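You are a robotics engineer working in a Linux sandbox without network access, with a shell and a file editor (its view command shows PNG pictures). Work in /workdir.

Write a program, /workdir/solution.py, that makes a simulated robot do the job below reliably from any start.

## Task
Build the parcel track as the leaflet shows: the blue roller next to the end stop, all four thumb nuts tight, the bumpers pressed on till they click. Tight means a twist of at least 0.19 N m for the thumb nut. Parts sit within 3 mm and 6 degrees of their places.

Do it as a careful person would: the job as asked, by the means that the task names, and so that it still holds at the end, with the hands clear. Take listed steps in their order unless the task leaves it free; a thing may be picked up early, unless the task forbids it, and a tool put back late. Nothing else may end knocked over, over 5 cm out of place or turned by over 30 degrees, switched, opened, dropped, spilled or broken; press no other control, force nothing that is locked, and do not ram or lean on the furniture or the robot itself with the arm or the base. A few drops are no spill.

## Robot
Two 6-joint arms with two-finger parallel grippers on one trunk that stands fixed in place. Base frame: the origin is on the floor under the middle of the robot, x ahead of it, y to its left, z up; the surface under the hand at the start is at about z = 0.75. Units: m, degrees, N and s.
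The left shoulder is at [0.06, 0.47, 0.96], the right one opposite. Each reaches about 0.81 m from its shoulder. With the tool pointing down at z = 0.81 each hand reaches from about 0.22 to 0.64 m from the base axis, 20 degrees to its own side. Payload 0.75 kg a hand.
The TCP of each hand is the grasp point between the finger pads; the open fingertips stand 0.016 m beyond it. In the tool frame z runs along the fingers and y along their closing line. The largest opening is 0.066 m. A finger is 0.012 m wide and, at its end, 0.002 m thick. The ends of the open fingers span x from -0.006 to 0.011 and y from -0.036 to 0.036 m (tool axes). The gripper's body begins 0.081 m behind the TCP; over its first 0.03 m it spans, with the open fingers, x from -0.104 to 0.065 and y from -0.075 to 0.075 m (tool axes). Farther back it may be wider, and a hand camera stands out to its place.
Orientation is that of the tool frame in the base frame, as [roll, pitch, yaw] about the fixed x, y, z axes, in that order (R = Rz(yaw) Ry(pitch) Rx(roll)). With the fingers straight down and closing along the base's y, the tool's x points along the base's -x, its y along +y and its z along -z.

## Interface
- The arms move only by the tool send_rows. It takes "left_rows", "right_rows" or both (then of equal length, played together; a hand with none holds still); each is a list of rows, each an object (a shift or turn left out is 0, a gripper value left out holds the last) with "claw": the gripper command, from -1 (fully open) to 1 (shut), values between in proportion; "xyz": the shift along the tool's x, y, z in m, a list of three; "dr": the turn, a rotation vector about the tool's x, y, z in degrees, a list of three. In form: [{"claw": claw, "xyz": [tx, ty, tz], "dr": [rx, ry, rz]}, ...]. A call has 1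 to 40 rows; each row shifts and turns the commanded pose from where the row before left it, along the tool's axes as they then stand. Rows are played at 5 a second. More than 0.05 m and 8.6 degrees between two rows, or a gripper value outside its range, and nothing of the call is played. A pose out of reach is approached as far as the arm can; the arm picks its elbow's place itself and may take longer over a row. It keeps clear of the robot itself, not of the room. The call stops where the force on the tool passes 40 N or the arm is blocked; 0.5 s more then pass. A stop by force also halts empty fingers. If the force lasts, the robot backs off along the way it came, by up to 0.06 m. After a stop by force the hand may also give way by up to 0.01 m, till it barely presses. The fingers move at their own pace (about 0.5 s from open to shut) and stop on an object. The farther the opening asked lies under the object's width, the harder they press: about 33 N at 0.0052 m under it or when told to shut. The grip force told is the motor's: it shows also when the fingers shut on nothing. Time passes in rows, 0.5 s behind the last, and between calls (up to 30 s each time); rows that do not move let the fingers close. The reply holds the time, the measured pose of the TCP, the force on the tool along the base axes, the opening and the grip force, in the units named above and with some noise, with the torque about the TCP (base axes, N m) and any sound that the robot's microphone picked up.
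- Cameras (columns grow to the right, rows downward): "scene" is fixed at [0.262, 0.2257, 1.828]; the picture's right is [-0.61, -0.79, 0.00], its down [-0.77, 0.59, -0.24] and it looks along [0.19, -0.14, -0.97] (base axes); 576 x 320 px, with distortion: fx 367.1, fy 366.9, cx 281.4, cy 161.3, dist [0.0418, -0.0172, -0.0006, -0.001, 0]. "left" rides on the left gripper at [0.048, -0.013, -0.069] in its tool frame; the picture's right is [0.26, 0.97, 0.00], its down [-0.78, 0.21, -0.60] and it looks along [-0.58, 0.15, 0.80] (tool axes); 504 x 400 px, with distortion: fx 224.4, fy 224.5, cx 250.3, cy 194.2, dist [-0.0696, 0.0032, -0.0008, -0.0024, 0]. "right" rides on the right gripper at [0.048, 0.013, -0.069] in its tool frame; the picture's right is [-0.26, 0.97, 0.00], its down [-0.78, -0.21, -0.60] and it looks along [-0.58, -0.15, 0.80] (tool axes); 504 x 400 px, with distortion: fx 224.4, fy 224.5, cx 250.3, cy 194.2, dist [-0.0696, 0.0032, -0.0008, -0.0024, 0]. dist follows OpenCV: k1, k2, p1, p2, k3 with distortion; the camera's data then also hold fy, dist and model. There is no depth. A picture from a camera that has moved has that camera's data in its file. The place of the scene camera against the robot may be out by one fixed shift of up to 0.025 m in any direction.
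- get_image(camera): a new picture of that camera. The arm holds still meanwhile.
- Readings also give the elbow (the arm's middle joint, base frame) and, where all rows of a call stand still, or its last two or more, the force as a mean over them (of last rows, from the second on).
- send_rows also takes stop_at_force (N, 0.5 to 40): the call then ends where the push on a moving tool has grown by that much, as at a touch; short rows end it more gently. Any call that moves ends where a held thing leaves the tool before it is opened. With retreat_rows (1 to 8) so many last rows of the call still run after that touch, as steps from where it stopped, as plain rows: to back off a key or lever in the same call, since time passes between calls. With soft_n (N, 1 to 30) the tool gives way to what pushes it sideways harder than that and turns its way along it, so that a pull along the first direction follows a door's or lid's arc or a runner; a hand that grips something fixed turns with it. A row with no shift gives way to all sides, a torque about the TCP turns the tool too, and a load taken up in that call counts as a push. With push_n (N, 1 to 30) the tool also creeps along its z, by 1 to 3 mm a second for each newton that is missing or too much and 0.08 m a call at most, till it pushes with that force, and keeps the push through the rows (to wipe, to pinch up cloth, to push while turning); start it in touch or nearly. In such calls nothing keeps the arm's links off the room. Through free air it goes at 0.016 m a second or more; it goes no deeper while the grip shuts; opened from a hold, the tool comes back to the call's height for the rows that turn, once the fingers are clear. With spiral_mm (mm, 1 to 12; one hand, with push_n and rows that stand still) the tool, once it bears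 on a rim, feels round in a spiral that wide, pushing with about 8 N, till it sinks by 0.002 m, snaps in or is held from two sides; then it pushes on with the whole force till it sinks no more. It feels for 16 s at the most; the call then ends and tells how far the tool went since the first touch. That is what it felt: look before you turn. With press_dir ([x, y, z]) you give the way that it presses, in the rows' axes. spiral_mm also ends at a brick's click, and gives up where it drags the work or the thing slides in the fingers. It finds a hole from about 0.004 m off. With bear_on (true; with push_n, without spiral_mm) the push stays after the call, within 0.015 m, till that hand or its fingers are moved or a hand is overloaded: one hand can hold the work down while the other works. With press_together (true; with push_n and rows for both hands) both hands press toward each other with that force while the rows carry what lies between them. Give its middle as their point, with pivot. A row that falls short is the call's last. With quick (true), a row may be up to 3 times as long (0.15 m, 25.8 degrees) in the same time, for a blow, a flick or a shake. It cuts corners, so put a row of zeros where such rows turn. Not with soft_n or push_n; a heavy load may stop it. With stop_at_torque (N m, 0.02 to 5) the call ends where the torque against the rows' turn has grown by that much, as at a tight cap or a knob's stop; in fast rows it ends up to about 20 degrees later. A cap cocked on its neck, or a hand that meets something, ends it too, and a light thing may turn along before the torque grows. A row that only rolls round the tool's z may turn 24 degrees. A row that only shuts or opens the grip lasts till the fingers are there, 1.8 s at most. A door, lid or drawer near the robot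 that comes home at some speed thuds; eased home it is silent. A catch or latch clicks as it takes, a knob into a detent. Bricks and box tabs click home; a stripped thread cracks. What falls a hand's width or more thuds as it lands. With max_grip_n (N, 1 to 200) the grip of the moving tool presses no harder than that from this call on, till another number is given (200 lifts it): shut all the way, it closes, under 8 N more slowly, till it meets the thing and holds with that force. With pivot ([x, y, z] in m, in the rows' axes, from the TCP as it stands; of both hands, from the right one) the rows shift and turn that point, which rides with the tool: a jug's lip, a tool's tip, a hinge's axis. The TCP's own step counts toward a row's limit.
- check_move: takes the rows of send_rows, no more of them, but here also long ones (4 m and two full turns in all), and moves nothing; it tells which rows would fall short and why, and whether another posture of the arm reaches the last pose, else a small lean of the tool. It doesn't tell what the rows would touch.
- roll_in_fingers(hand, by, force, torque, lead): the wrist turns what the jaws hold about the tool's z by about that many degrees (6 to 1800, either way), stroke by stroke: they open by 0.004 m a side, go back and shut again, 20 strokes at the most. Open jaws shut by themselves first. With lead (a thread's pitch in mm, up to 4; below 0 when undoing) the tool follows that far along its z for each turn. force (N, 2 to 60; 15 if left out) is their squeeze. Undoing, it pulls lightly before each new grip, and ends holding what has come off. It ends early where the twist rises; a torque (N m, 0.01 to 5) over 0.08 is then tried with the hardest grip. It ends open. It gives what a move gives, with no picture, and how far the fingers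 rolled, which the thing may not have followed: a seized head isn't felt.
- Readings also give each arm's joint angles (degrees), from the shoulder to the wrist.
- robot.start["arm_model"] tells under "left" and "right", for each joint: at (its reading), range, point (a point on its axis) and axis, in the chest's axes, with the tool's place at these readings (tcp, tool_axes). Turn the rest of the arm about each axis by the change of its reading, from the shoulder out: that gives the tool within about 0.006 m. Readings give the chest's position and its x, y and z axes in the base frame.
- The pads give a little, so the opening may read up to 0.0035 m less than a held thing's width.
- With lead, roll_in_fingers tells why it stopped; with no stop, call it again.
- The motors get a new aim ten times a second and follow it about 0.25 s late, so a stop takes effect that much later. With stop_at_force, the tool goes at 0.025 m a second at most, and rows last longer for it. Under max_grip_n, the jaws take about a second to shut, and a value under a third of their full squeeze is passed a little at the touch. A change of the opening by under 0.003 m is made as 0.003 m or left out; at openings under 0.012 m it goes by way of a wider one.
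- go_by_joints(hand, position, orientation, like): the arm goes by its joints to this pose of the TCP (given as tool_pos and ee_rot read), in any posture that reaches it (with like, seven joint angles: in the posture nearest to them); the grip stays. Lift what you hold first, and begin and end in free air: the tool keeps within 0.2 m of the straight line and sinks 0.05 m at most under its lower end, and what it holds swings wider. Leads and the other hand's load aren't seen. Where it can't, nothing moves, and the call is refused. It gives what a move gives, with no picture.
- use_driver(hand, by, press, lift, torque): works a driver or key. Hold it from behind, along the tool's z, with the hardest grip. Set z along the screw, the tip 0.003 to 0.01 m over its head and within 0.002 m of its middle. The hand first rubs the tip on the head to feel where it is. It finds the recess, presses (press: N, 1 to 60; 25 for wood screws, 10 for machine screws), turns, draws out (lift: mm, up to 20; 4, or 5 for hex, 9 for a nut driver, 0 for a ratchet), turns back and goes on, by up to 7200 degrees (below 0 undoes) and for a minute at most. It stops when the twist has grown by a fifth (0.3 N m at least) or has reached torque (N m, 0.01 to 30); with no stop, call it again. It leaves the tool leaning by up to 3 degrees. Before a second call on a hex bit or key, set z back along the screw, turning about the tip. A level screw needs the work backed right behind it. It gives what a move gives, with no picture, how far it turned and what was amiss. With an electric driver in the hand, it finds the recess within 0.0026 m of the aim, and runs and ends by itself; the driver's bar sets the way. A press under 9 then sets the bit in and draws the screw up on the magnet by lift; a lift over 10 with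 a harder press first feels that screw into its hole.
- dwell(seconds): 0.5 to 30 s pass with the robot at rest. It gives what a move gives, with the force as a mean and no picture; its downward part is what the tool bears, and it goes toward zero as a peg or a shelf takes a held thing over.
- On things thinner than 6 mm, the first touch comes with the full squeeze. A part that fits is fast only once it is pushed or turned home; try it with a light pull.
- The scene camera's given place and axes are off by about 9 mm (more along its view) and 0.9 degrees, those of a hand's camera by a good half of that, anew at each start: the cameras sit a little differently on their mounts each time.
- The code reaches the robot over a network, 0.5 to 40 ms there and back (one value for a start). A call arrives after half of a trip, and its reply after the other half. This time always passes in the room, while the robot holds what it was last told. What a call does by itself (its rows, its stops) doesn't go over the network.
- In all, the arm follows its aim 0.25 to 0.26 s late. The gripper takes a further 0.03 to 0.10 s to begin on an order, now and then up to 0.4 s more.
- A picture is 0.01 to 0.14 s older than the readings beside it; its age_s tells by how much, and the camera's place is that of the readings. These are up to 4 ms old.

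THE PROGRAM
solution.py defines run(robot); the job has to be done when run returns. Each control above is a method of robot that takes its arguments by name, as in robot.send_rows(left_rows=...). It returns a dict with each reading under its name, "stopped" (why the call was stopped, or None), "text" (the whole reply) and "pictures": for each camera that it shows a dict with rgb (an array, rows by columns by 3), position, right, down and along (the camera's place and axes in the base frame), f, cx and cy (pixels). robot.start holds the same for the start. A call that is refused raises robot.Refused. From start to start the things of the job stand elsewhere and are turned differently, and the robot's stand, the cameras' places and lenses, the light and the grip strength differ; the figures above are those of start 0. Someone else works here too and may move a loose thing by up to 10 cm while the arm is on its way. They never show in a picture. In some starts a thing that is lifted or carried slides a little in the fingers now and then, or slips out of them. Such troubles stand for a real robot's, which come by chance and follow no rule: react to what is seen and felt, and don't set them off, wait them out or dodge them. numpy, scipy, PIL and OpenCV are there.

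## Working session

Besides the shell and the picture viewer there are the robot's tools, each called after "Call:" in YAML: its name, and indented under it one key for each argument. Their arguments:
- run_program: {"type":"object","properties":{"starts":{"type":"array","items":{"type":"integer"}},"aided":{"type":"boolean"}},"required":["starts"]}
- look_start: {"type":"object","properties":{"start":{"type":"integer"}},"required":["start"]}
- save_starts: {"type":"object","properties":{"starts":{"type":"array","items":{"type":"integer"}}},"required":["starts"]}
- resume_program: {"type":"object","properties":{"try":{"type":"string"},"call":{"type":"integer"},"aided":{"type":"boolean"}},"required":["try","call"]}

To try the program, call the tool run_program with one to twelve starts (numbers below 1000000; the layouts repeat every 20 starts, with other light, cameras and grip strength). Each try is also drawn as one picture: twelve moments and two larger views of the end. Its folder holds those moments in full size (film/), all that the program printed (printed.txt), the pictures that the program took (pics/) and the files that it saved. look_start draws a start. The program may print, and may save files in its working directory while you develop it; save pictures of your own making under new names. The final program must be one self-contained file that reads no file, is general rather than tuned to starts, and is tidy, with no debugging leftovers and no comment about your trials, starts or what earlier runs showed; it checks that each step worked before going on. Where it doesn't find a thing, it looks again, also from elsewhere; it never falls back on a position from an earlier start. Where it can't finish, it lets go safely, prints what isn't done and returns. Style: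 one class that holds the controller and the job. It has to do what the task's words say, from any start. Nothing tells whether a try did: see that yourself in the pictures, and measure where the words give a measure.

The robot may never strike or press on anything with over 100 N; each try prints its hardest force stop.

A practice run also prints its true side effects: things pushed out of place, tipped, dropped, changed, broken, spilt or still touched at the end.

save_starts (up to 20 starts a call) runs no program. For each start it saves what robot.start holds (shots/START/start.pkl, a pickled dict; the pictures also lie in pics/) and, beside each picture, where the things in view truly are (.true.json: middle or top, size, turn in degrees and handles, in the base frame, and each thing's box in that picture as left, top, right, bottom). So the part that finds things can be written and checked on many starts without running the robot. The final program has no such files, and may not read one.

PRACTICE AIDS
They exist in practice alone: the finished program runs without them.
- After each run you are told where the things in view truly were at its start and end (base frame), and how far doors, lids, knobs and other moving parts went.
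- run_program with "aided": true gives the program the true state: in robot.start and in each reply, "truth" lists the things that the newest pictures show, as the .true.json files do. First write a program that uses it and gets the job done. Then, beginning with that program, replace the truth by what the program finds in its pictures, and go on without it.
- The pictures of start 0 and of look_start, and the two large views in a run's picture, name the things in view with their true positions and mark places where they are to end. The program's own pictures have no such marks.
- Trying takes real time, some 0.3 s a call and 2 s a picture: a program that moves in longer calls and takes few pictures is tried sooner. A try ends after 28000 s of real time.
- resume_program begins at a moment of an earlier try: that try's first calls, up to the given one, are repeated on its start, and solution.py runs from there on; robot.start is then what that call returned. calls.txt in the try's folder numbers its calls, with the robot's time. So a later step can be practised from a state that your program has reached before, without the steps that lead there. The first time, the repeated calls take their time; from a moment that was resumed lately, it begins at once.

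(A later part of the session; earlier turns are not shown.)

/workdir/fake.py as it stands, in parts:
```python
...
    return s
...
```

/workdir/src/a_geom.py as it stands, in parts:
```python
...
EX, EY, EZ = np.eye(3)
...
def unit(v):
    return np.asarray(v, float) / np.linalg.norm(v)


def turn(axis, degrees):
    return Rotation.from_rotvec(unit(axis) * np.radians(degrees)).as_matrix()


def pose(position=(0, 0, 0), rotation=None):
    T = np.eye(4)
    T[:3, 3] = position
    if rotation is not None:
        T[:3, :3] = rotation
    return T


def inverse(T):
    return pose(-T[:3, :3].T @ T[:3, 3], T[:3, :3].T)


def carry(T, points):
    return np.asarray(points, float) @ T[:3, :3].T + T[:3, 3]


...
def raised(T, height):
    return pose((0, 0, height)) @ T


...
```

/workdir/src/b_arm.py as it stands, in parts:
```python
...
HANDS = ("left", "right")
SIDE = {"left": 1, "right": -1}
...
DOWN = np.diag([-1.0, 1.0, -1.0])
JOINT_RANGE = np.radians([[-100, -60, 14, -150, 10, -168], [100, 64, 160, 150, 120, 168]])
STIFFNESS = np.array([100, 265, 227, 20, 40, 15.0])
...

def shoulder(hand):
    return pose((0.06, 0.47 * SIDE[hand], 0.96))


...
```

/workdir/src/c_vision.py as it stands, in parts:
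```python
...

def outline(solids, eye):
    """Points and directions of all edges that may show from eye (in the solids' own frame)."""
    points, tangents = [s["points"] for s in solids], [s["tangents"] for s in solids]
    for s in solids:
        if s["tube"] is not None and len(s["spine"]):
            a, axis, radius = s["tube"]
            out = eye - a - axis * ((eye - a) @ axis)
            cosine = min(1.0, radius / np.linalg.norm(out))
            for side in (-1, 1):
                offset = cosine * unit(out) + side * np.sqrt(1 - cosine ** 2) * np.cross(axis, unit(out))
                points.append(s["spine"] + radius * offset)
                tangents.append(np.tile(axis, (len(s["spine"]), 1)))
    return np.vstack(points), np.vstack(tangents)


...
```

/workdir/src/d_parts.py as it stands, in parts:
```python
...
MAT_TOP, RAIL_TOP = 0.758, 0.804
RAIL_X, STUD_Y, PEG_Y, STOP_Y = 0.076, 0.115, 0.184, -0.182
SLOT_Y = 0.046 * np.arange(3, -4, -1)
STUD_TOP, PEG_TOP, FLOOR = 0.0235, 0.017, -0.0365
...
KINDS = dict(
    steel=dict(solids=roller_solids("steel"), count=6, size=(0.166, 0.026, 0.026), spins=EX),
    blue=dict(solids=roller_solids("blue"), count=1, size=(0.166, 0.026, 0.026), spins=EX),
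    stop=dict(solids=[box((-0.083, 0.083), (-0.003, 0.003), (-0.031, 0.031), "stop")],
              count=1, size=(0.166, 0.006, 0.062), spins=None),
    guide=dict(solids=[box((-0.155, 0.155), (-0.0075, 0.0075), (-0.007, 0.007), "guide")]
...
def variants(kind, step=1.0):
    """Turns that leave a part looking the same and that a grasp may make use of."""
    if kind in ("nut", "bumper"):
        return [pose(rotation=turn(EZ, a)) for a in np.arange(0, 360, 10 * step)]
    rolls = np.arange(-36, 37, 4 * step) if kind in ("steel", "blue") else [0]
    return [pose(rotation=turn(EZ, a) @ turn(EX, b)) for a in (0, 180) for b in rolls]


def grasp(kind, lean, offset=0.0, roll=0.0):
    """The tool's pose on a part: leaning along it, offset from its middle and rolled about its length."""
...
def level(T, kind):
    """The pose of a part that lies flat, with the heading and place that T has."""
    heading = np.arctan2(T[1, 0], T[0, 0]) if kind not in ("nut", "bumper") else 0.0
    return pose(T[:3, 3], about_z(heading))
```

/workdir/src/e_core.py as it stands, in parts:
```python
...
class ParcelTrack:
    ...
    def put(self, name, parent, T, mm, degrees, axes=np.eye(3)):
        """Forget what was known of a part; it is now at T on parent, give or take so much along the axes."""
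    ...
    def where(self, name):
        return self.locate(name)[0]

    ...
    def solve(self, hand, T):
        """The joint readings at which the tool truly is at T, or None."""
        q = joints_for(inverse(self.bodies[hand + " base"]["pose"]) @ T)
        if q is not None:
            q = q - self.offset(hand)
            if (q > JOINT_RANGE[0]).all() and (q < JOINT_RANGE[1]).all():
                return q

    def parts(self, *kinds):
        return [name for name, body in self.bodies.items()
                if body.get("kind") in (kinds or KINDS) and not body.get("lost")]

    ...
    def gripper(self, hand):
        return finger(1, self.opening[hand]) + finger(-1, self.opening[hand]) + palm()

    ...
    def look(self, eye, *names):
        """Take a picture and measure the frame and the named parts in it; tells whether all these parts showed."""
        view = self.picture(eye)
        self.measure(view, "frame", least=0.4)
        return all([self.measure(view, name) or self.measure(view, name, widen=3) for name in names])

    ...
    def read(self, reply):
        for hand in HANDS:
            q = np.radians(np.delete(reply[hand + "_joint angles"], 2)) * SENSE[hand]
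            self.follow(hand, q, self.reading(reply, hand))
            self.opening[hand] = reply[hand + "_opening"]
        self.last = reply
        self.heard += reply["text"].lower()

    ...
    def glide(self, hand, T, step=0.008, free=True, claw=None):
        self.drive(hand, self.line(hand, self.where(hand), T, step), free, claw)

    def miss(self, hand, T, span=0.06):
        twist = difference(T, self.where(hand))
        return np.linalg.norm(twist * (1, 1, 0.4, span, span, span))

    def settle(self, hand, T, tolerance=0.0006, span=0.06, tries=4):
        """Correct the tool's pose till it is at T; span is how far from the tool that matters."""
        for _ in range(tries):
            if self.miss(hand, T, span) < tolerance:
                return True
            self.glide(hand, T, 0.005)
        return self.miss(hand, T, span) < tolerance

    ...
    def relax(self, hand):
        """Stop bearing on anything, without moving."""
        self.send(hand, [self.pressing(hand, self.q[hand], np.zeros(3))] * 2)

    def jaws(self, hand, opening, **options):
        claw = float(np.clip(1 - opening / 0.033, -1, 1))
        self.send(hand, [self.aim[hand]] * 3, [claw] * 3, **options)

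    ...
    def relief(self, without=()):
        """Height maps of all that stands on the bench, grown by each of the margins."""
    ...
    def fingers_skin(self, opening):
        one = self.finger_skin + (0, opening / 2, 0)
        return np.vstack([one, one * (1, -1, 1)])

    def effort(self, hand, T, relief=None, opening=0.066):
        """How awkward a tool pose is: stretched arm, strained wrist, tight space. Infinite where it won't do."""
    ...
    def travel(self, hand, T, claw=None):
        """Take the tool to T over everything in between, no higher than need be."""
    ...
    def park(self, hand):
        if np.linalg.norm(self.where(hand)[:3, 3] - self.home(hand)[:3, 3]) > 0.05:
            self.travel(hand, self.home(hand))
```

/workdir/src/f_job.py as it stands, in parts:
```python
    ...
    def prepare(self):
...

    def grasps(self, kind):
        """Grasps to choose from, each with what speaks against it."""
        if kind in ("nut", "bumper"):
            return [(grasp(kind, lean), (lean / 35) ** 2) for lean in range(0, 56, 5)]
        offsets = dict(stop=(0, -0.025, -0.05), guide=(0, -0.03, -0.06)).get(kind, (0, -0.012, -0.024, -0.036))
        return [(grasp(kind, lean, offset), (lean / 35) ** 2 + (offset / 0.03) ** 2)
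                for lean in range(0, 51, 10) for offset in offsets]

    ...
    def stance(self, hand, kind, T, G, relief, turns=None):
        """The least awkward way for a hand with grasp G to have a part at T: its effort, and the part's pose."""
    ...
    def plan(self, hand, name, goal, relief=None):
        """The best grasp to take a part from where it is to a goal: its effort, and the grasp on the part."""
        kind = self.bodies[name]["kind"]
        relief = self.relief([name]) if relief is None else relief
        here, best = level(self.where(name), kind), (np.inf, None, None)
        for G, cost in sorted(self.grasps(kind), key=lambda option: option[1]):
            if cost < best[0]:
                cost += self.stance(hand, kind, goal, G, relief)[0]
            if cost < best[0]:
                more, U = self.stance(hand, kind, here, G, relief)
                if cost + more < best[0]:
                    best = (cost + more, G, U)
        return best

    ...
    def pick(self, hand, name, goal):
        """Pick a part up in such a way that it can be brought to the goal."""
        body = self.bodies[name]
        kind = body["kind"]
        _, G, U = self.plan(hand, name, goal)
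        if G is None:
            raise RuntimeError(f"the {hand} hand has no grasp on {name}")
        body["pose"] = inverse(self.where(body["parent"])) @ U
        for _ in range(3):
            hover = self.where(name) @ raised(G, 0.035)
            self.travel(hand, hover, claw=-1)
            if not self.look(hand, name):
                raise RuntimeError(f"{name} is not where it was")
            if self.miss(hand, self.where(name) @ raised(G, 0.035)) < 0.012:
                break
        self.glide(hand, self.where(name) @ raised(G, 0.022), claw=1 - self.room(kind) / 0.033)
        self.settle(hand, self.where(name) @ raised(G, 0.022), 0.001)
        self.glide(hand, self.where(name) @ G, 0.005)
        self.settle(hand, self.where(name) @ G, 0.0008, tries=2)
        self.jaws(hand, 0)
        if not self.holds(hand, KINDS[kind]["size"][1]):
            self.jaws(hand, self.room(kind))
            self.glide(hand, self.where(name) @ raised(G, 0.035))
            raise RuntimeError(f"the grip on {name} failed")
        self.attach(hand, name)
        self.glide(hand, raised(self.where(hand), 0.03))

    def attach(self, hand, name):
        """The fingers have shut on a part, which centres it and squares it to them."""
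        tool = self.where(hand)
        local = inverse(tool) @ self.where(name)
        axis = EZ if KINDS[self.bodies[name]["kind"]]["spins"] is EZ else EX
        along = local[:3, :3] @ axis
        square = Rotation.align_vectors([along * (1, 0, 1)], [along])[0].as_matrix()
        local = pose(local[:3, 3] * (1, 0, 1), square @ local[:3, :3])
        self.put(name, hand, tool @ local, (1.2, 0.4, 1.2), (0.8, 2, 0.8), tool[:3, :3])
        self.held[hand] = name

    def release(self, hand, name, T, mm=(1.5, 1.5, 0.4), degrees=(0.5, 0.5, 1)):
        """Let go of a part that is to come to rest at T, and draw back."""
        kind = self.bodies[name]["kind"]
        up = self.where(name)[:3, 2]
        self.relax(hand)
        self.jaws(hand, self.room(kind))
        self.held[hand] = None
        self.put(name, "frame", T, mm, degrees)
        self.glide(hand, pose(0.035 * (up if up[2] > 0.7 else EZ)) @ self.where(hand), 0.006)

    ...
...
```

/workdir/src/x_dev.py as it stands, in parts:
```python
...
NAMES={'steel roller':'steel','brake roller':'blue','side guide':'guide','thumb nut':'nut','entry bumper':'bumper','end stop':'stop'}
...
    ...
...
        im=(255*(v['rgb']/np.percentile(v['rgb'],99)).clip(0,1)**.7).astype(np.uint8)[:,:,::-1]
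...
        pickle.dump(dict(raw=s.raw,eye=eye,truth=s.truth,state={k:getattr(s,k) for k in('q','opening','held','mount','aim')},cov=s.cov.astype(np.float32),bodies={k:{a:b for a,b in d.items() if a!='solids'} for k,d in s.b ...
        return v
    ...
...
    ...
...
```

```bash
        return over

    def height_over(self, name, seat):
        return (inverse(self.where("frame")) @ self.where(name))[2, 3] - seat[2, 3]

    def insert(self, hand, name, seat, entry, tolerance=0.0012):
        for _ in range(3):
            over = self.line_up(hand, name, seat, entry, tolerance)
            self.glide(hand, over(-0.001), 0.003, free=False)
            if self.height_over(name, seat) > 0.0015:
                self.press(hand, over(0), 3)
            if self.height_over(name, seat) < 0.0035:
                self.release(hand, name, self.where("frame") @ seat)
                return self.look(hand, name)
            self.glide(hand, over(entry + 0.016))
        raise RuntimeError(f"{name} does not go into its place")

E
cat > src/x_dev.py <<'E'
import pickle,time
np.set_printoptions(precision=4,suppress=True,linewidth=170)
NAMES={'steel roller':'steel','brake roller':'blue','side guide':'guide','thumb nut':'nut','entry bumper':'bumper','end stop':'stop'}
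def mmdeg(d): return '[%s|%s]'%(' '.join('%.1f'%(x*1e3) for x in d[:3]),' '.join('%.1f'%np.degrees(x) for x in d[3:]))
class Dev(ParcelTrack):
    def __init__(s,robot):
        s.n=0;s.truth=[];s.moves=[];s.logf=open('log.txt','w');s.calls=0
        class R:
            start=robot.start
            def __getattr__(_,k):
                def f(**kw):
                    r=getattr(robot,k)(**kw);s.calls+=1
                    if k=='get_image': s.truth=r.get('truth',[]);s.raw=r['pictures'][kw['camera']]
                    else:
                        ex=[l for l in r['text'].split('\n') if not l.startswith(('clock','left','right','chest','truth'))]
                        if ex or r['stopped']: s.log('  TEXT',k,ex,r['stopped'])
                    return r
                return f
        super().__init__(R())
    def log(s,*a): print('%d %.0f'%(s.calls,s.last['clock']),*a,file=s.logf,flush=True)
    def picture(s,eye):
        v=super().picture(eye);s.n+=1;v['n']=s.n
        im=(255*(v['rgb']/np.percentile(v['rgb'],99)).clip(0,1)**.7).astype(np.uint8)[:,:,::-1]
        v['im']=cv2.resize(im,None,fx=2,fy=2,interpolation=cv2.INTER_CUBIC);s.flush(v)
        pickle.dump(dict(raw=s.raw,eye=eye,truth=s.truth,state={k:getattr(s,k) for k in('q','opening','held','mount','aim')},cov=s.cov.astype(np.float32),bodies={k:{a:b for a,b in d.items() if a!='solids'} for k,d in s.bodies.items()}),open('v%03d.pkl'%s.n,'wb'))
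        return v
    def flush(s,v): cv2.imwrite('v%03d.jpg'%v['n'],v['im'] if v['name'][0]=='s' else v['im'][::-1,::-1])
    def err(s,name):
        k=s.bodies[name].get('kind');p=s.where(name)[:3,3]
        c=[np.array(t['centre']) for t in s.truth if NAMES.get(t['name'])==k]
        return np.round((p-min(c,key=lambda c:np.linalg.norm(c-p)))*1e3,1) if c else ''
    def measure(s,v,name,*a,**k):
        t=time.process_time();r=super().measure(v,name,*a,**k);f=v['fit']
        s.log('  v%03d'%v['n'],v['name'][0],name,'ok' if r else 'NO','%.2f'%f['share'],f['count'],mmdeg(f['twist']),'far %.1f'%f.get('far',0),'w%g'%k['widen'] if 'widen' in k else '','err',s.err(name),'%.1fs'%(time.process_time()-t))
        for p,g in zip(f.get('pixels',[]),f.get('good',[])): cv2.circle(v['im'],tuple(np.round(((p+.5)*2-.5)*16).astype(int)),18,((0,255,0) if name=='frame' else (255,255,0)) if g else (0,0,255),-1,cv2.LINE_AA,4)
        s.flush(v);return r
    def drive(s,hand,path,free=True,claw=None):
        q0=s.q[hand];way=s.lead(hand,path)[1];super().drive(hand,path,free,claw)
        s.moves.append((hand,q0,path[-1],s.aim[hand],s.q[hand],way,len(path),free,s.held[hand],s.last[hand+'_contact_force']))
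        s.log('    drive',hand[0],len(path),mmdeg(difference(s.where(hand),s.tool_at(hand,path[-1]))),np.round(np.degrees(s.q[hand]-path[-1]),2),way.astype(int),'F',s.last[hand+'_contact_force'])
    def dump(s):
        pickle.dump(s.moves,open('moves.pkl','wb'))
        for h in HANDS: s.log(h,'offset',np.round(np.degrees(s.bodies[h]['offset']),2),'base',mmdeg(difference(s.where(h+' base'),shoulder(h))),'mount',mmdeg(difference(s.bodies[h+' camera']['pose'],s.mount[h])))
        if 'frame' in s.bodies: s.log('frame',mmdeg(difference(s.where('frame'),np.eye(4))))
def traced(n):
    def f(s,*a,**k):
        s.log('>',n,*[x for x in a if isinstance(x,(str,float,int))]);r=getattr(ParcelTrack,n)(s,*a,**k)
        if n=='plan' and r[1] is not None: s.log('  plan %.1f'%r[0],'grasp',np.round(r[1][:3,3]*1e3),'tool z',np.round((r[2]@r[1])[:3,2],2),'q',np.round(np.degrees(s.solve(a[0],r[2]@r[1]))))
        if n in('jaws','press','relax'): s.log('    op',s.opening[a[0]],s.last[a[0]+'_gripper_force'],'F',s.last[a[0]+'_contact_force'],s.last[a[0]+'_torque'],'at',np.round(s.where(a[0])[:3,3],4))
        if n=='height_over': s.log('    height %.1f'%(r*1e3))
        return r
    setattr(Dev,n,f)
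for n in 'find_fingers find_frame learn_arm spot plan pick insert line_up release jaws press relax park height_over travel hand_over fit_roller fit_stop fit_guide fit_nut fit_bumper screw refind set_down'.split():
    if hasattr(ParcelTrack,n): traced(n)
def run(robot):
    s=Dev(robot)
    try: experiment(s)
    except Exception:
        import traceback;print(traceback.format_exc()[-900:]);s.log(traceback.format_exc())
    s.dump()
E
cat > mk.sh <<'E'
#!/bin/bash
cd /workdir; cat src/a_geom.py src/c_vision.py src/b_arm.py src/d_parts.py src/e_core.py src/f_job.py src/x_dev.py $1 > solution.py; python3 -c "import ast;ast.parse(open('solution.py').read())"
E
cat > e4.py <<'E'
def experiment(s):
    s.prepare();s.dump()
    for n in s.parts(): s.log(n,np.round(s.where(n)[:3,3],3),s.err(n))
    F=s.where('frame');slot=np.argmin(abs(F[1,3]+SLOT_Y))
    rs=sorted(s.parts('steel'),key=lambda n:s.where(n)[0,3])
    seat=lambda i:pose((0,SLOT_Y[i],-0.009))
    s.pick('left',rs[0],F@seat(slot));s.insert('left',rs[0],seat(slot),0.013);s.park('left')
    s.pick('right',rs[0],F@seat(slot+1));s.insert('right',rs[0],seat(slot+1),0.013)
    st=s.parts('stop')[0];ss=pose((0,STOP_Y,FLOOR+0.031))
    s.pick('right',st,F@ss);s.insert('right',st,ss,0.037);s.park('right')
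    s.pick('left',rs[-1],F@seat(slot));s.insert('left',rs[-1],seat(slot),0.013);s.park('left')
    s.picture('scene')
E
./mk.sh e4.py && cat > fake.py <<'E'
# offline smoke test: kinematic robot, start pictures
import pickle,os,sys
exec(open('/workdir/solution.py').read())
from dev2 import truth
class Fake:
    Refused=Exception
    def __init__(s,n):
        s.start=pickle.load(open(f'/workdir/shots/{n}/start.pkl','rb'));s.d=dict(s.start);s.T={h:ParcelTrack.reading(s.start,h) for h in HANDS};s.t=0
    def rep(s):
        for h in HANDS:
            a=joints_for(inverse(shoulder(h))@s.T[h]);q=a+friction_band(a).mean(0);T=shoulder(h)@chain(q)[0]
            s.d[h+'_tool_pos']=T[:3,3];s.d[h+'_ee_rot']=Rotation.from_matrix(T[:3,:3]).as_euler('xyz',degrees=True);s.d[h+'_joint angles']=np.insert(np.degrees(q)*SENSE[h],2,0)
        s.d['clock']=s.t;return dict(s.d)
    def go_by_joints(s,hand,position,orientation,like): s.T[hand]=pose(position,Rotation.from_euler('xyz',orientation,degrees=True).as_matrix());return s.rep()
    def send_rows(s,**k):
        for h in HANDS:
            for r in k.get(h+'_rows',[]):
                assert np.linalg.norm(r['xyz'])<.05 and np.linalg.norm(r['dr'])<8.6
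                s.T[h]=s.T[h]@pose(r['xyz'],Rotation.from_rotvec(r['dr'],degrees=True).as_matrix());s.d[h+'_opening']=.033*(1-r['claw']);s.t+=.2
        s.t+=.5;return s.rep()
    def get_image(s,camera): return s.start
def setup(n,F=None):
    os.makedirs('/tmp/fk',exist_ok=True);os.chdir('/tmp/fk');s=Dev(Fake(n));th,F0=truth(n);F=F0 if F is None else np.r_[F,RAIL_TOP]
    for h in HANDS: s.jump(h,s.solve(h,s.home(h)))
    s.add('frame',None,pose(F),spread(1,.1),solids=frame_solids())
    for k,c,y in th: s.enter(k,pose(c+F-F0,turn(EZ,y+(0 if k=='guide' else 90))))
    return s
if __name__=='__main__':
    s=setup(11);s.look=lambda *a:True;s.holds=lambda *a:True;s.prepare=lambda:None;s.height_over=lambda *a:0;s.picture=lambda e:None
    t=time.time();experiment(s);print(time.time()-t,s.robot.start['clock'],s.last['clock'],s.calls)
E
python3 fake.py; grep -v drive /tmp/fk/log.txt | cut -c1-150 | grep -A1 plan
```

```text
2 0 > plan left steel 2
2 0   plan 3.4 grasp [-26.   0.   9.] tool z [-0.   -0.5  -0.87] q [ -8.  25. 123. -51.  39. 124.]
2 0 > travel left
--
18 37 > plan right steel 2
18 37   plan 3.9 grasp [-26.   0.   9.] tool z [ 0.5   0.35 -0.79] q [43. 63. 42. -8. 37. 55.]
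18 37 > travel right
--
33 64 > plan right stop 1
33 64   plan 0.3 grasp [ 1.  0. 29.] tool z [ 0.17  0.   -0.98] q [ 5. 32. 92. -1. 46.  6.]
33 64 > travel right
--
45 91 > plan left steel 5Traceback (most recent call last):
  File "/workdir/fake.py", line 30, in <module>
    t=time.time();experiment(s);print(time.time()-t,s.robot.start['clock'],s.last['clock'],s.calls)
                  ~~~~~~~~~~^^^
  File "<string>", line 1270, in experiment
  File "<string>", line 1246, in f
  File "<string>", line 1121, in pick
RuntimeError: the left hand has no grasp on steel 5
```

```bash
cd /workdir && wc -l src/*.py && python3 - <<'E'
s=open('src/f_job.py').read()
s=s.replace('''        return [(grasp(kind, lean, offset), (lean / 35) ** 2 + (offset / 0.03) ** 2)
                for lean in range(0, 51, 10) for offset in offsets]''','''        rises = (0, 0.003) if kind in ("steel", "blue") else (0,)
        return [(raised(grasp(kind, lean, offset), rise), (lean / 35) ** 2 + (offset / 0.03) ** 2 + rise / 0.003)
                for lean in range(0, 51, 10) for offset in offsets for rise in rises]''')
open('src/f_job.py','w').write(s)
E
./mk.sh e4.py; cat > t17.py <<'E'
exec(open('fake.py').read().split("if __name__")[0])
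seat=lambda i:pose((0,SLOT_Y[i],-0.009))
def show(s,h,n,goal,tag):
    t=time.time();c,G,U=s.plan(h,n,goal)
    if G is None: print('  ',tag,h,'NONE');return
    V=s.stance(h,s.bodies[n]['kind'],goal,G,s.relief([n]))[1]
    print('  ',tag,h[0],'%.1f'%c,np.round(G[:3,3]*1e3),'lean %.0f'%np.degrees(np.arcsin(G[0,2])),'pick',np.round(np.degrees(s.solve(h,U@G))),'roll %.0f'%np.degrees(np.arccos(U[2,2].clip(-1,1))),'place',np.round(np.degrees(s.solve(h,V@G))),'roll %.0f'%np.degrees(np.arccos(V[2,2].clip(-1,1))),'%.1fs'%(time.time()-t))
for n in map(int,sys.argv[1:]):
    s=setup(n);F=s.where('frame');print(n,F[:2,3]);h=np.argmin(abs(F[1,3]+SLOT_Y))
    rs=sorted(s.parts('steel'),key=lambda n:s.where(n)[0,3])
    for i in list(range(5,h,-1))+[6]+list(range(h,-1,-1)):
        r=s.parts('blue')[0] if i==6 else rs.pop(0)
        show(s,'left',r,F@seat(min(i,h)),'slot %d'%min(i,h));s.put(r,'frame',F@seat(min(i,h)),1,1)
        if i>h: show(s,'right',r,F@seat(i),'slot %d'%i);s.put(r,'frame',F@seat(i),1,1)
E
python3 t17.py 11 5 13 1
```

```text
   71 src/a_geom.py
   85 src/b_arm.py
  333 src/c_vision.py
   98 src/d_parts.py
  383 src/e_core.py
  229 src/f_job.py
   60 src/x_dev.py
 1259 total
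11 [ 0.61 -0.04]
   slot 2 l 3.4 [-26.   0.   9.] lean 30 pick [ -8.  25. 123. -51.  39. 124.] roll 0 place [-43.  63.  42.  11.  41. -55.] roll 20 0.4s
   slot 5 r 3.4 [-26.   0.   9.] lean 30 pick [43. 63. 42. -8. 37. 55.] roll 24 place [ 38.  49.  67. -24.  39.  54.] roll 4 0.9s
   slot 2 l 3.3 [-26.   0.   9.] lean 30 pick [ -7.  30. 111. -45.  44. 118.] roll 0 place [-43.  63.  42.  11.  41. -55.] roll 20 0.4s
   slot 4 r 3.8 [-26.   0.   9.] lean 30 pick [43. 63. 42. -8. 37. 55.] roll 24 place [ 41.  56.  54. -23.  47.  55.] roll 4 0.6s
   slot 2 l 3.1 [-26.   0.   9.] lean 30 pick [ -6.  44.  83. -37.  56. 106.] roll 0 place [-43.  63.  42.  11.  41. -55.] roll 20 0.3s
   slot 3 r 5.1 [-28.   0.  12.] lean 40 pick [ 48.  64.  42. -32.  39.  72.] roll 16 place [ 48.  63.  43. -38.  51.  66.] roll 0 0.5s
   slot 2 l 3.2 [-26.   0.   9.] lean 30 pick [ -6.  37.  98. -41.  49. 112.] roll 0 place [-43.  63.  42.  11.  41. -55.] roll 20 0.3s
   slot 6 right NONE
   slot 2 l 3.0 [-26.   0.   9.] lean 30 pick [ -5.  53.  65. -34.  64. 100.] roll 0 place [-43.  63.  42.  11.  41. -55.] roll 20 0.3s
   slot 1 l 2.6 [-26.   0.   9.] lean 30 pick [ -5.  63.  45. -32.  69.  97.] roll 4 place [-42.  58.  51.  17.  42. -55.] roll 12 0.4s
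   slot 0 left NONE
5 [0.61 0.01]
   slot 3 l 3.4 [-26.   0.   9.] lean 30 pick [  0.  24. 124. -48.  43. 129.] roll 0 place [-43.  62.  44.  11.  40. -55.] roll 20 0.4s
   slot 5 r 4.5 [-26.   0.  12.] lean 30 pick [44. 64. 41. -8. 38. 55.] roll 24 place [ 42.  56.  53. -23.  48.  55.] roll 4 0.6s
   slot 3 l 3.2 [-26.   0.   9.] lean 30 pick [  0.  30. 112. -43.  47. 123.] roll 0 place [-43.  62.  44.  11.  40. -55.] roll 20 0.3s
   slot 4 r 5.5 [-28.   0.  12.] lean 40 pick [ 47.  63.  46. -31.  34.  75.] roll 20 place [ 47.  61.  46. -37.  47.  68.] roll 4 0.5s
   slot 3 l 3.1 [-26.   0.   9.] lean 30 pick [  0.  36.  99. -39.  52. 117.] roll 0 place [-43.  62.  44.  11.  40. -55.] roll 20 0.4s
   slot 6 right NONE
   slot 3 l 3.0 [-26.   0.   9.] lean 30 pick [  0.  44.  84. -36.  58. 111.] roll 0 place [-43.  62.  44.  11.  40. -55.] roll 20 0.3s
   slot 2 l 1.7 [-14.   0.   9.] lean 30 pick [ -1.  53.  66. -33.  65. 104.] roll 0 place [-41.  59.  47.  16.  44. -53.] roll 12 0.3s
   slot 1 l 1.6 [-13.   0.   9.] lean 20 pick [ -4.  61.  46. -21.  69.  93.] roll 4 place [-35.  57.  50.   3.  50. -38.] roll 12 0.3s
   slot 0 left NONE
13 [0.61 0.06]
   slot 4 l 3.3 [-14.   0.   9.] lean 30 pick [  7.  25. 124. -44.  45. 132.] roll 0 place [-41.  62.  45.   6.  36. -52.] roll 24 0.5s
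   slot 5 r 5.5 [-28.   0.  12.] lean 40 pick [ 47.  64.  44. -31.  35.  74.] roll 20 place [ 46.  58.  54. -36.  37.  73.] roll 12 0.5s
   slot 4 l 3.0 [-14.   0.   9.] lean 30 pick [  5.  37.  98. -38.  55. 120.] roll 0 place [-41.  62.  45.   6.  36. -52.] roll 24 0.3s
   slot 6 right NONE
   slot 4 l 3.1 [-14.   0.   9.] lean 30 pick [  6.  30. 112. -41.  50. 126.] roll 0 place [-41.  62.  45.   6.  36. -52.] roll 24 0.3s
   slot 3 l 1.8 [-14.   0.   9.] lean 30 pick [  5.  44.  83. -35.  61. 114.] roll 0 place [-40.  59.  49.  16.  43. -53.] roll 12 0.3s
   slot 2 l 1.1 [-13.   0.   9.] lean 20 pick [  1.  51.  66. -22.  65. 100.] roll 0 place [-35.  56.  51.   2.  50. -38.] roll 12 0.2s
   slot 1 l 1.2 [-1.  0.  9.] lean 20 pick [ -1.  60.  47. -21.  70.  97.] roll 4 place [-32.  56.  51.   9.  54. -37.] roll 4 0.3s
   slot 0 left NONE
1 [ 0.56 -0.09]
   slot 1 l 2.3 [-13.   0.   9.] lean 20 pick [-26.  21. 125. -37.  34.  95.] roll 4 place [-44.  60.  45.   0.  47. -47.] roll 20 0.3s
   slot 5 r 1.6 [-14.   0.   9.] lean 30 pick [ 48.  59.  50. -18.  41.  62.] roll 16 place [ 38.  41.  83. -35.  38.  61.] roll 4 0.3s
   slot 1 l 2.0 [-13.   0.   9.] lean 20 pick [-23.  25. 117. -34.  34.  95.] roll 0 place [-44.  60.  45.   0.  47. -47.] roll 20 0.3s
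   slot 4 r 1.7 [-14.   0.   9.] lean 30 pick [ 48.  59.  50. -18.  41.  62.] roll 16 place [ 43.  48.  70. -35.  49.  61.] roll 8 0.4s
   slot 1 l 1.9 [-13.   0.   9.] lean 20 pick [-18.  38.  92. -26.  47.  90.] roll 0 place [-44.  60.  45.   0.  47. -47.] roll 20 0.3s
   slot 3 r 1.6 [-14.   0.   9.] lean 30 pick [ 48.  59.  50. -18.  41.  62.] roll 16 place [ 46.  55.  56. -32.  57.  59.] roll 8 0.4s
   slot 1 l 1.8 [-13.   0.   9.] lean 20 pick [-16.  45.  77. -24.  54.  87.] roll 0 place [-44.  60.  45.   0.  47. -47.] roll 20 0.3s
   slot 2 r 2.0 [-14.   0.   9.] lean 30 pick [ 48.  59.  50. -18.  41.  62.] roll 16 place [ 47.  56.  53. -25.  49.  61.] roll 4 0.3s
   slot 1 l 1.9 [-13.   0.   9.] lean 20 pick [-20.  31. 105. -30.  40.  92.] roll 0 place [-44.  60.  45.   0.  47. -47.] roll 20 0.3s
   slot 6 r 4.4 [-26.   0.  12.] lean 30 pick [ 50.  61.  43. -23.  52.  63.] roll 8 place [ 34.  35.  94. -38.  33.  63.] roll 4 0.8s
   slot 1 l 1.8 [-13.   0.   9.] lean 20 pick [-15.  55.  57. -22.  64.  84.] roll 0 place [-44.  60.  45.   0.  47. -47.] roll 20 0.3s
   slot 0 l 6.9 [-22.   0.  12.] lean 0 pick [-22.  53.  63.  13.  42.  60.] roll 24 place [-34.  59.  46. -27.  61. -24.] roll 28 1.0s
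```

```bash
cd /workdir && python3 - <<'E'
s=open('src/b_arm.py').read()
s=s.replace('[100, 64, 160','[100, 68, 160')
open('src/b_arm.py','w').write(s)
s=open('src/c_vision.py').read()
s=s.replace('def outline(solids, eye):','''def gap(solids, points):
    """Roughly the least distance from any of the points to some flat-faced solids."""
    return min((points @ s["planes"][:, :3].T + s["planes"][:, 3]).max(1).min() for s in solids)


def outline(solids, eye):''')
open('src/c_vision.py','w').write(s)
s=open('src/f_job.py').read()
i=s.index('    def grasps(self');j=s.index('    def attach(self')
s=s[:i]+'''    def grasps(self, kind, passing=False, roll=0):
        """Grasps to choose from, the easiest first; for passing a part on, only such as leave room on it."""
        offsets = dict(stop=(0, 0.025, 0.05), guide=(0, 0.025, 0.045, 0.065), nut=(0,), bumper=(0,)).get(
            kind, (0, 0.012, 0.024, 0.036))
        rises = (0, 0.003) if KINDS[kind]["spins"] is EX else (0,)
        leans = range(0, 56, 5) if KINDS[kind]["spins"] is EZ else range(0, 51, 10)
        options = [((lean / 35) ** 2 + (offset / 0.03) ** 2 + rise / 0.003, raised(grasp(kind, lean, -offset, r), rise))
                   for lean in leans for offset in offsets for rise in rises for r in {roll, -roll}
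                   if not passing or (lean >= 20 and offset >= 0.02)]
        return sorted(options, key=lambda option: option[0])

    def room(self, kind, G=np.eye(4)):
        """The opening with which the fingers come to a part and leave it."""
        return self.width(kind, G) + (0.008 if KINDS[kind]["spins"] is EX else 0.011)

    @staticmethod
    def width(kind, G):
        """How wide a part is between the fingers of a grasp."""
        size = KINDS[kind]["size"]
        return size[1] if KINDS[kind]["spins"] is not None else size[1] * abs(G[1, 1]) + size[2] * abs(G[2, 1])

    def stance(self, hand, kind, T, G, relief):
        """The least awkward way for a hand with grasp G to have a part at T: its effort, and the part's pose."""
        options = []
        for S in variants(kind):
            cost = self.effort(hand, T @ S @ G) + (np.arccos(np.clip(S[2, 2], -1, 1)) / 0.4) ** 2
            if np.isfinite(cost) and self.solve(hand, T @ S @ raised(G, 0.035)) is not None:
                options.append((cost, T @ S))
        best = (np.inf, None)
        for cost, U in sorted(options, key=lambda option: option[0]):
            if cost < best[0]:
                cost += self.effort(hand, U @ G, relief, self.room(kind, G)) - self.effort(hand, U @ G)
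                best = min(best, (cost, U), key=lambda option: option[0])
        return best

    def plan(self, hand, name, places, **which):
        """The best grasp for having a part at all of these places: its effort, itself, and the part's first pose."""
        kind, relief, best = self.bodies[name]["kind"], self.relief([name]), (np.inf, None, None)
        for cost, G in self.grasps(kind, **which):
            for T in places[::-1]:
                if cost < best[0]:
                    more, U = self.stance(hand, kind, T, G, relief)
                    cost += more
            if cost < best[0]:
                best = (cost, G, U)
        return best

    def lying(self, name):
        return level(self.where(name), self.bodies[name]["kind"])

    def holds(self, hand, name):
        width = self.width(self.bodies[name]["kind"], inverse(self.where(name)) @ self.where(hand))
        return width - 0.0045 < self.opening[hand] < width + 0.003

    def grip(self, hand, name, G, back):
        """From a look at a part, close in on it along back and take it with grasp G."""
        opening = self.room(self.bodies[name]["kind"], G)
        self.glide(hand, self.where(name) @ pose(0.022 * back) @ G, claw=1 - opening / 0.033)
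        self.settle(hand, self.where(name) @ pose(0.022 * back) @ G, 0.001)
        self.glide(hand, self.where(name) @ G, 0.005)
        self.settle(hand, self.where(name) @ G, 0.0008, tries=2)
        self.jaws(hand, 0)
        if not self.holds(hand, name):
            self.jaws(hand, opening)
            self.glide(hand, self.where(name) @ pose(0.035 * back) @ G)
            raise RuntimeError(f"the grip on {name} failed")

    def pick(self, hand, name, G, U):
        """Pick up a part that lies at U."""
        body = self.bodies[name]
        body["pose"] = inverse(self.where(body["parent"])) @ U
        for _ in range(3):
            self.travel(hand, self.where(name) @ raised(G, 0.035), claw=-1)
            if not self.look(hand, name):
                raise RuntimeError(f"{name} is not where it was")
            if self.miss(hand, self.where(name) @ raised(G, 0.035)) < 0.012:
                break
        self.grip(hand, name, G, EZ)
        self.attach(hand, name)
        self.glide(hand, raised(self.where(hand), 0.03))

    def hand_over(self, giver, taker, name, G):
        """Pass a long part from hand to hand, low over the mat; G is the taker's grasp."""
        body, relief = self.bodies[name], self.relief()
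        kind, grip = body["kind"], inverse(body["pose"])
        ends = np.sign(G[0, 3]) * np.sign(grip[0, 3])
        facing = turn(EZ, 180 * (ends > 0))
        cloud = np.vstack([self.fingers_skin(0.066), self.fingers_skin(self.room(kind, G)), self.palm_skin])
        options = []
        for spin in range(-80, 81, 10) if KINDS[kind]["spins"] is EX else [0]:
            S = pose(rotation=facing @ turn(EX, spin))
            clearance = min(gap(self.gripper(giver), carry(body["pose"] @ S @ G @ pose((0, 0, -back)), cloud))
                            for back in (0, 0.02, 0.04))
            for roll, height, x in itertools.product(range(-50, 51, 10), (0.05, 0.07, 0.09), (-0.17, -0.13)):
                R = turn(EZ, 90 * SIDE[giver] * np.sign(grip[0, 3])) @ turn(EX, roll)
                H = pose((self.where("frame")[0, 3] + x, 0, MAT_TOP + height), R)
                if clearance > 0.008:
                    cost = 15 * height + max(0, 0.025 - clearance) / 0.005
                    for hand, T in ((giver, H @ grip), (taker, H @ S @ G)):
                        cost += self.effort(hand, T, relief, 0.05) + 3 * T[2, 1] ** 2
                    options.append((cost, H, S))
        cost, H, S = min(options, key=lambda option: option[0], default=(np.inf, None, None))
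        if not np.isfinite(cost):
            raise RuntimeError(f"the hands cannot meet to pass {name} on")
        self.travel(giver, H @ grip)
        self.look(giver, name)
        body["pose"] = body["pose"] @ S
        hover = self.where(name) @ G @ pose((0, 0, -0.04))
        self.travel(taker, pose((0, 0.07 * SIDE[taker], 0)) @ hover, claw=-1)
        self.glide(taker, hover, 0.015)
        if not self.look(taker, name):
            self.glide(taker, pose((0, 0.07 * SIDE[taker], 0)) @ hover, 0.015)
            raise RuntimeError(f"{name} does not show in the other hand")
        self.grip(taker, name, G, -G[:3, 2])
        self.jaws(giver, self.opening[giver] + 0.018)
        self.held[giver] = None
        self.attach(taker, name)
        self.glide(giver, self.where(giver) @ pose((0, 0, -0.035)))
        self.glide(giver, pose((0, 0.07 * SIDE[giver], 0.01)) @ self.where(giver), 0.02)
        self.park(giver)

    def fetch(self, name, goal, hands=HANDS):
        """Get a part into a hand that can bring it to the goal, and tell which that is."""
        kind, here = self.bodies[name]["kind"], self.lying(name)
        direct = {hand: self.plan(hand, name, [here, goal]) for hand in hands}
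        hand = min(hands, key=lambda h: direct[h][0])
        ways = [(direct[hand][0], hand, None)]
        if direct[hand][0] > 4 and KINDS[kind]["spins"] is not EZ:
            for giver, taker in (HANDS, HANDS[::-1]):
                first = self.plan(giver, name, [here], passing=True)
                for roll in (0, 43) if kind == "guide" and first[1] is not None else (0,):
                    second = self.plan(taker, name, [goal], passing=True, roll=roll)
                    ways.append((first[0] / 2 + second[0] + 1 + roll / 15, taker, (giver, first, second)))
        cost, hand, passing = min(ways, key=lambda way: way[0])
        if not np.isfinite(cost):
            raise RuntimeError(f"neither hand can bring {name} to its place")
        picker, first = passing[:2] if passing else (hand, direct[hand])
        self.park(other(picker))
        self.pick(picker, name, *first[1:])
        if passing:
            self.hand_over(picker, hand, name, passing[2][1])
        return hand

'''+s[j:]
s=s.replace('''        kind = self.bodies[name]["kind"]
        up = self.where(name)[:3, 2]
        self.relax(hand)
        self.jaws(hand, self.room(kind))
''','''        kind, G = self.bodies[name]["kind"], inverse(self.bodies[name]["pose"])
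        up = unit(np.cross(self.where(name)[:3, 0], self.where(hand)[:3, 1])) if KINDS[kind]["spins"] is not EZ else EZ
        self.relax(hand)
        self.jaws(hand, self.room(kind, G))
''').replace("pose(0.035 * (up if up[2] > 0.7 else EZ))","pose(0.035 * up * np.sign(up[2]))")
s=s.replace('if not self.holds(hand, KINDS[kind]["size"][1]):','if not self.holds(hand, name):')
open('src/f_job.py','w').write(s)
s=open('src/b_arm.py').read()
s=s.replace('def shoulder(hand):','''def other(hand):
    return HANDS[hand == HANDS[0]]


def shoulder(hand):''')
open('src/b_arm.py','w').write(s)
s=open('src/x_dev.py').read()
s=s.replace("s.truth=r.get('truth',[]);s.raw=r['pictures'][kw['camera']]","s.raw=r['pictures'][kw['camera']]").replace("s.calls+=1","s.calls+=1;s.truth=r.get('truth',s.truth)").replace("'find_fingers ","'fetch grip find_fingers ")
s=s.replace('''    def measure(''','''    def tru(s,name):
        k=s.bodies[name].get('kind');p=s.where(name)[:3,3];c=[t for t in s.truth if NAMES.get(t['name'])==k]
        return {a:b for a,b in min(c,key=lambda t:np.linalg.norm(np.array(t['centre'])-p)).items() if a not in('box','name','size')} if c else None
    def measure(''',1)
open('src/x_dev.py','w').write(s)
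E
cat > e4.py <<'E'
def experiment(s):
    s.prepare();s.dump()
    for n in s.parts(): s.log(n,np.round(s.where(n)[:3,3],3),s.err(n))
    F=s.where('frame')
    rs=sorted(s.parts('steel'),key=lambda n:s.where(n)[0,3])
    seat=lambda i:pose((0,SLOT_Y[i],-0.009))
    def do(n,se,entry,up=0):
        h=s.fetch(n,F@raised(se,up));s.insert(h,n,raised(se,up),entry-up);s.log('TRUTH',s.tru(n))
    do(rs[0],seat(2),.013);do(rs[1],seat(5),.013);do(rs[-1],seat(1),.013)
    do(s.parts('stop')[0],pose((0,STOP_Y,FLOOR+0.031)),.037)
    gs=sorted(s.parts('guide'),key=lambda n:-s.where(n)[0,3])
    do(gs[0],pose((RAIL_X,0,.007),turn(EZ,90)),STUD_TOP,.014)
    do(gs[1],pose((-RAIL_X,0,.007),turn(EZ,90)),STUD_TOP,.004)
    for h in HANDS: s.park(h)
    s.picture('scene')
E
./mk.sh e4.py; sed -i 's/s=setup(11)/s=setup(int(sys.argv[1]))/' fake.py; for n in 11 7; do python3 fake.py $n; grep -v drive /tmp/fk/log.txt | cut -c1-150 | grep -E "> (pick|hand_over|insert)|  plan"; done
```

```text
2 0   plan 3.4 grasp [-26.   0.   9.] tool z [-0.   -0.5  -0.87] q [ -8.  25. 123. -51.  39. 124.]
2 0 > pick left steel 2
11 16 > insert left steel 2 0.013
17 30   plan 1.2 grasp [-25.   0.   9.] tool z [-0.   -0.34 -0.94] q [-12.  29. 110. -31.  41. 101.]
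17 30   plan 1.0 grasp [-25.   0.   9.] tool z [ 0.34  0.07 -0.94] q [ 35.  54.  56. -10.  53.  41.]
17 30 > pick left steel 4
22 43 > hand_over left right steel 4
36 76 > insert right steel 4 0.013
44 92   plan 1.7 grasp [-26.   0.   9.] tool z [ 0.5  -0.18 -0.85] q [-42.  58.  51.  17.  42. -55.]
2 0   plan 1.1 grasp [2. 0. 9.] tool z [-0.07  0.   -1.  ] q [-42.  12. 139.  -5.  32.  53.]
2 0 > pick left steel 2
10 15 > insert left steel 2 0.013
16 28   plan 4.6 grasp [-25.   0.   9.] tool z [-0.07 -0.34 -0.94] q [-18.  14. 140. -43.  31. 109.]
16 28   plan 1.9 grasp [-25.   0.   9.] tool z [-0.07 -0.34 -0.94] q [-18.  14. 140. -43.  31. 109.]
16 28   plan 1.0 grasp [-25.   0.   9.] tool z [ 0.34  0.   -0.94] q [ 48.  34.  93. -23.  41.  63.]
16 28   plan 3.6 grasp [-25.   0.   9.] tool z [ 0.34 -0.5  -0.8 ] q [-58.  63.  42.   3.  38. -66.]
16 28 > pick left steel 4
21 40 > hand_over left right steel 4
33 70 > insert right steel 4 0.013
39 85   plan 2.2 grasp [-26.   0.   9.] tool z [ 0.5   0.06 -0.86] q [ 62.  60.  46. -29.  59.  74.]
39 85   plan 1.0 grasp [-25.   0.   9.] tool z [ 0.34 -0.07 -0.94] q [-53.  43.  77.  19.  46. -65.]Traceback (most recent call last):
  File "/workdir/fake.py", line 30, in <module>
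    t=time.time();experiment(s);print(time.time()-t,s.robot.start['clock'],s.last['clock'],s.calls)
                  ~~~~~~~~~~^^^
  File "<string>", line 1353, in experiment
  File "<string>", line 1352, in do
  File "<string>", line 1331, in f
  File "<string>", line 1216, in fetch
RuntimeError: neither hand can bring steel 5 to its place
Traceback (most recent call last):
  File "/workdir/fake.py", line 30, in <module>
    t=time.time();experiment(s);print(time.time()-t,s.robot.start['clock'],s.last['clock'],s.calls)
                  ~~~~~~~~~~^^^
  File "<string>", line 1353, in experiment
  File "<string>", line 1352, in do
  File "<string>", line 1331, in f
  File "<string>", line 1216, in fetch
RuntimeError: neither hand can bring steel 5 to its place
```

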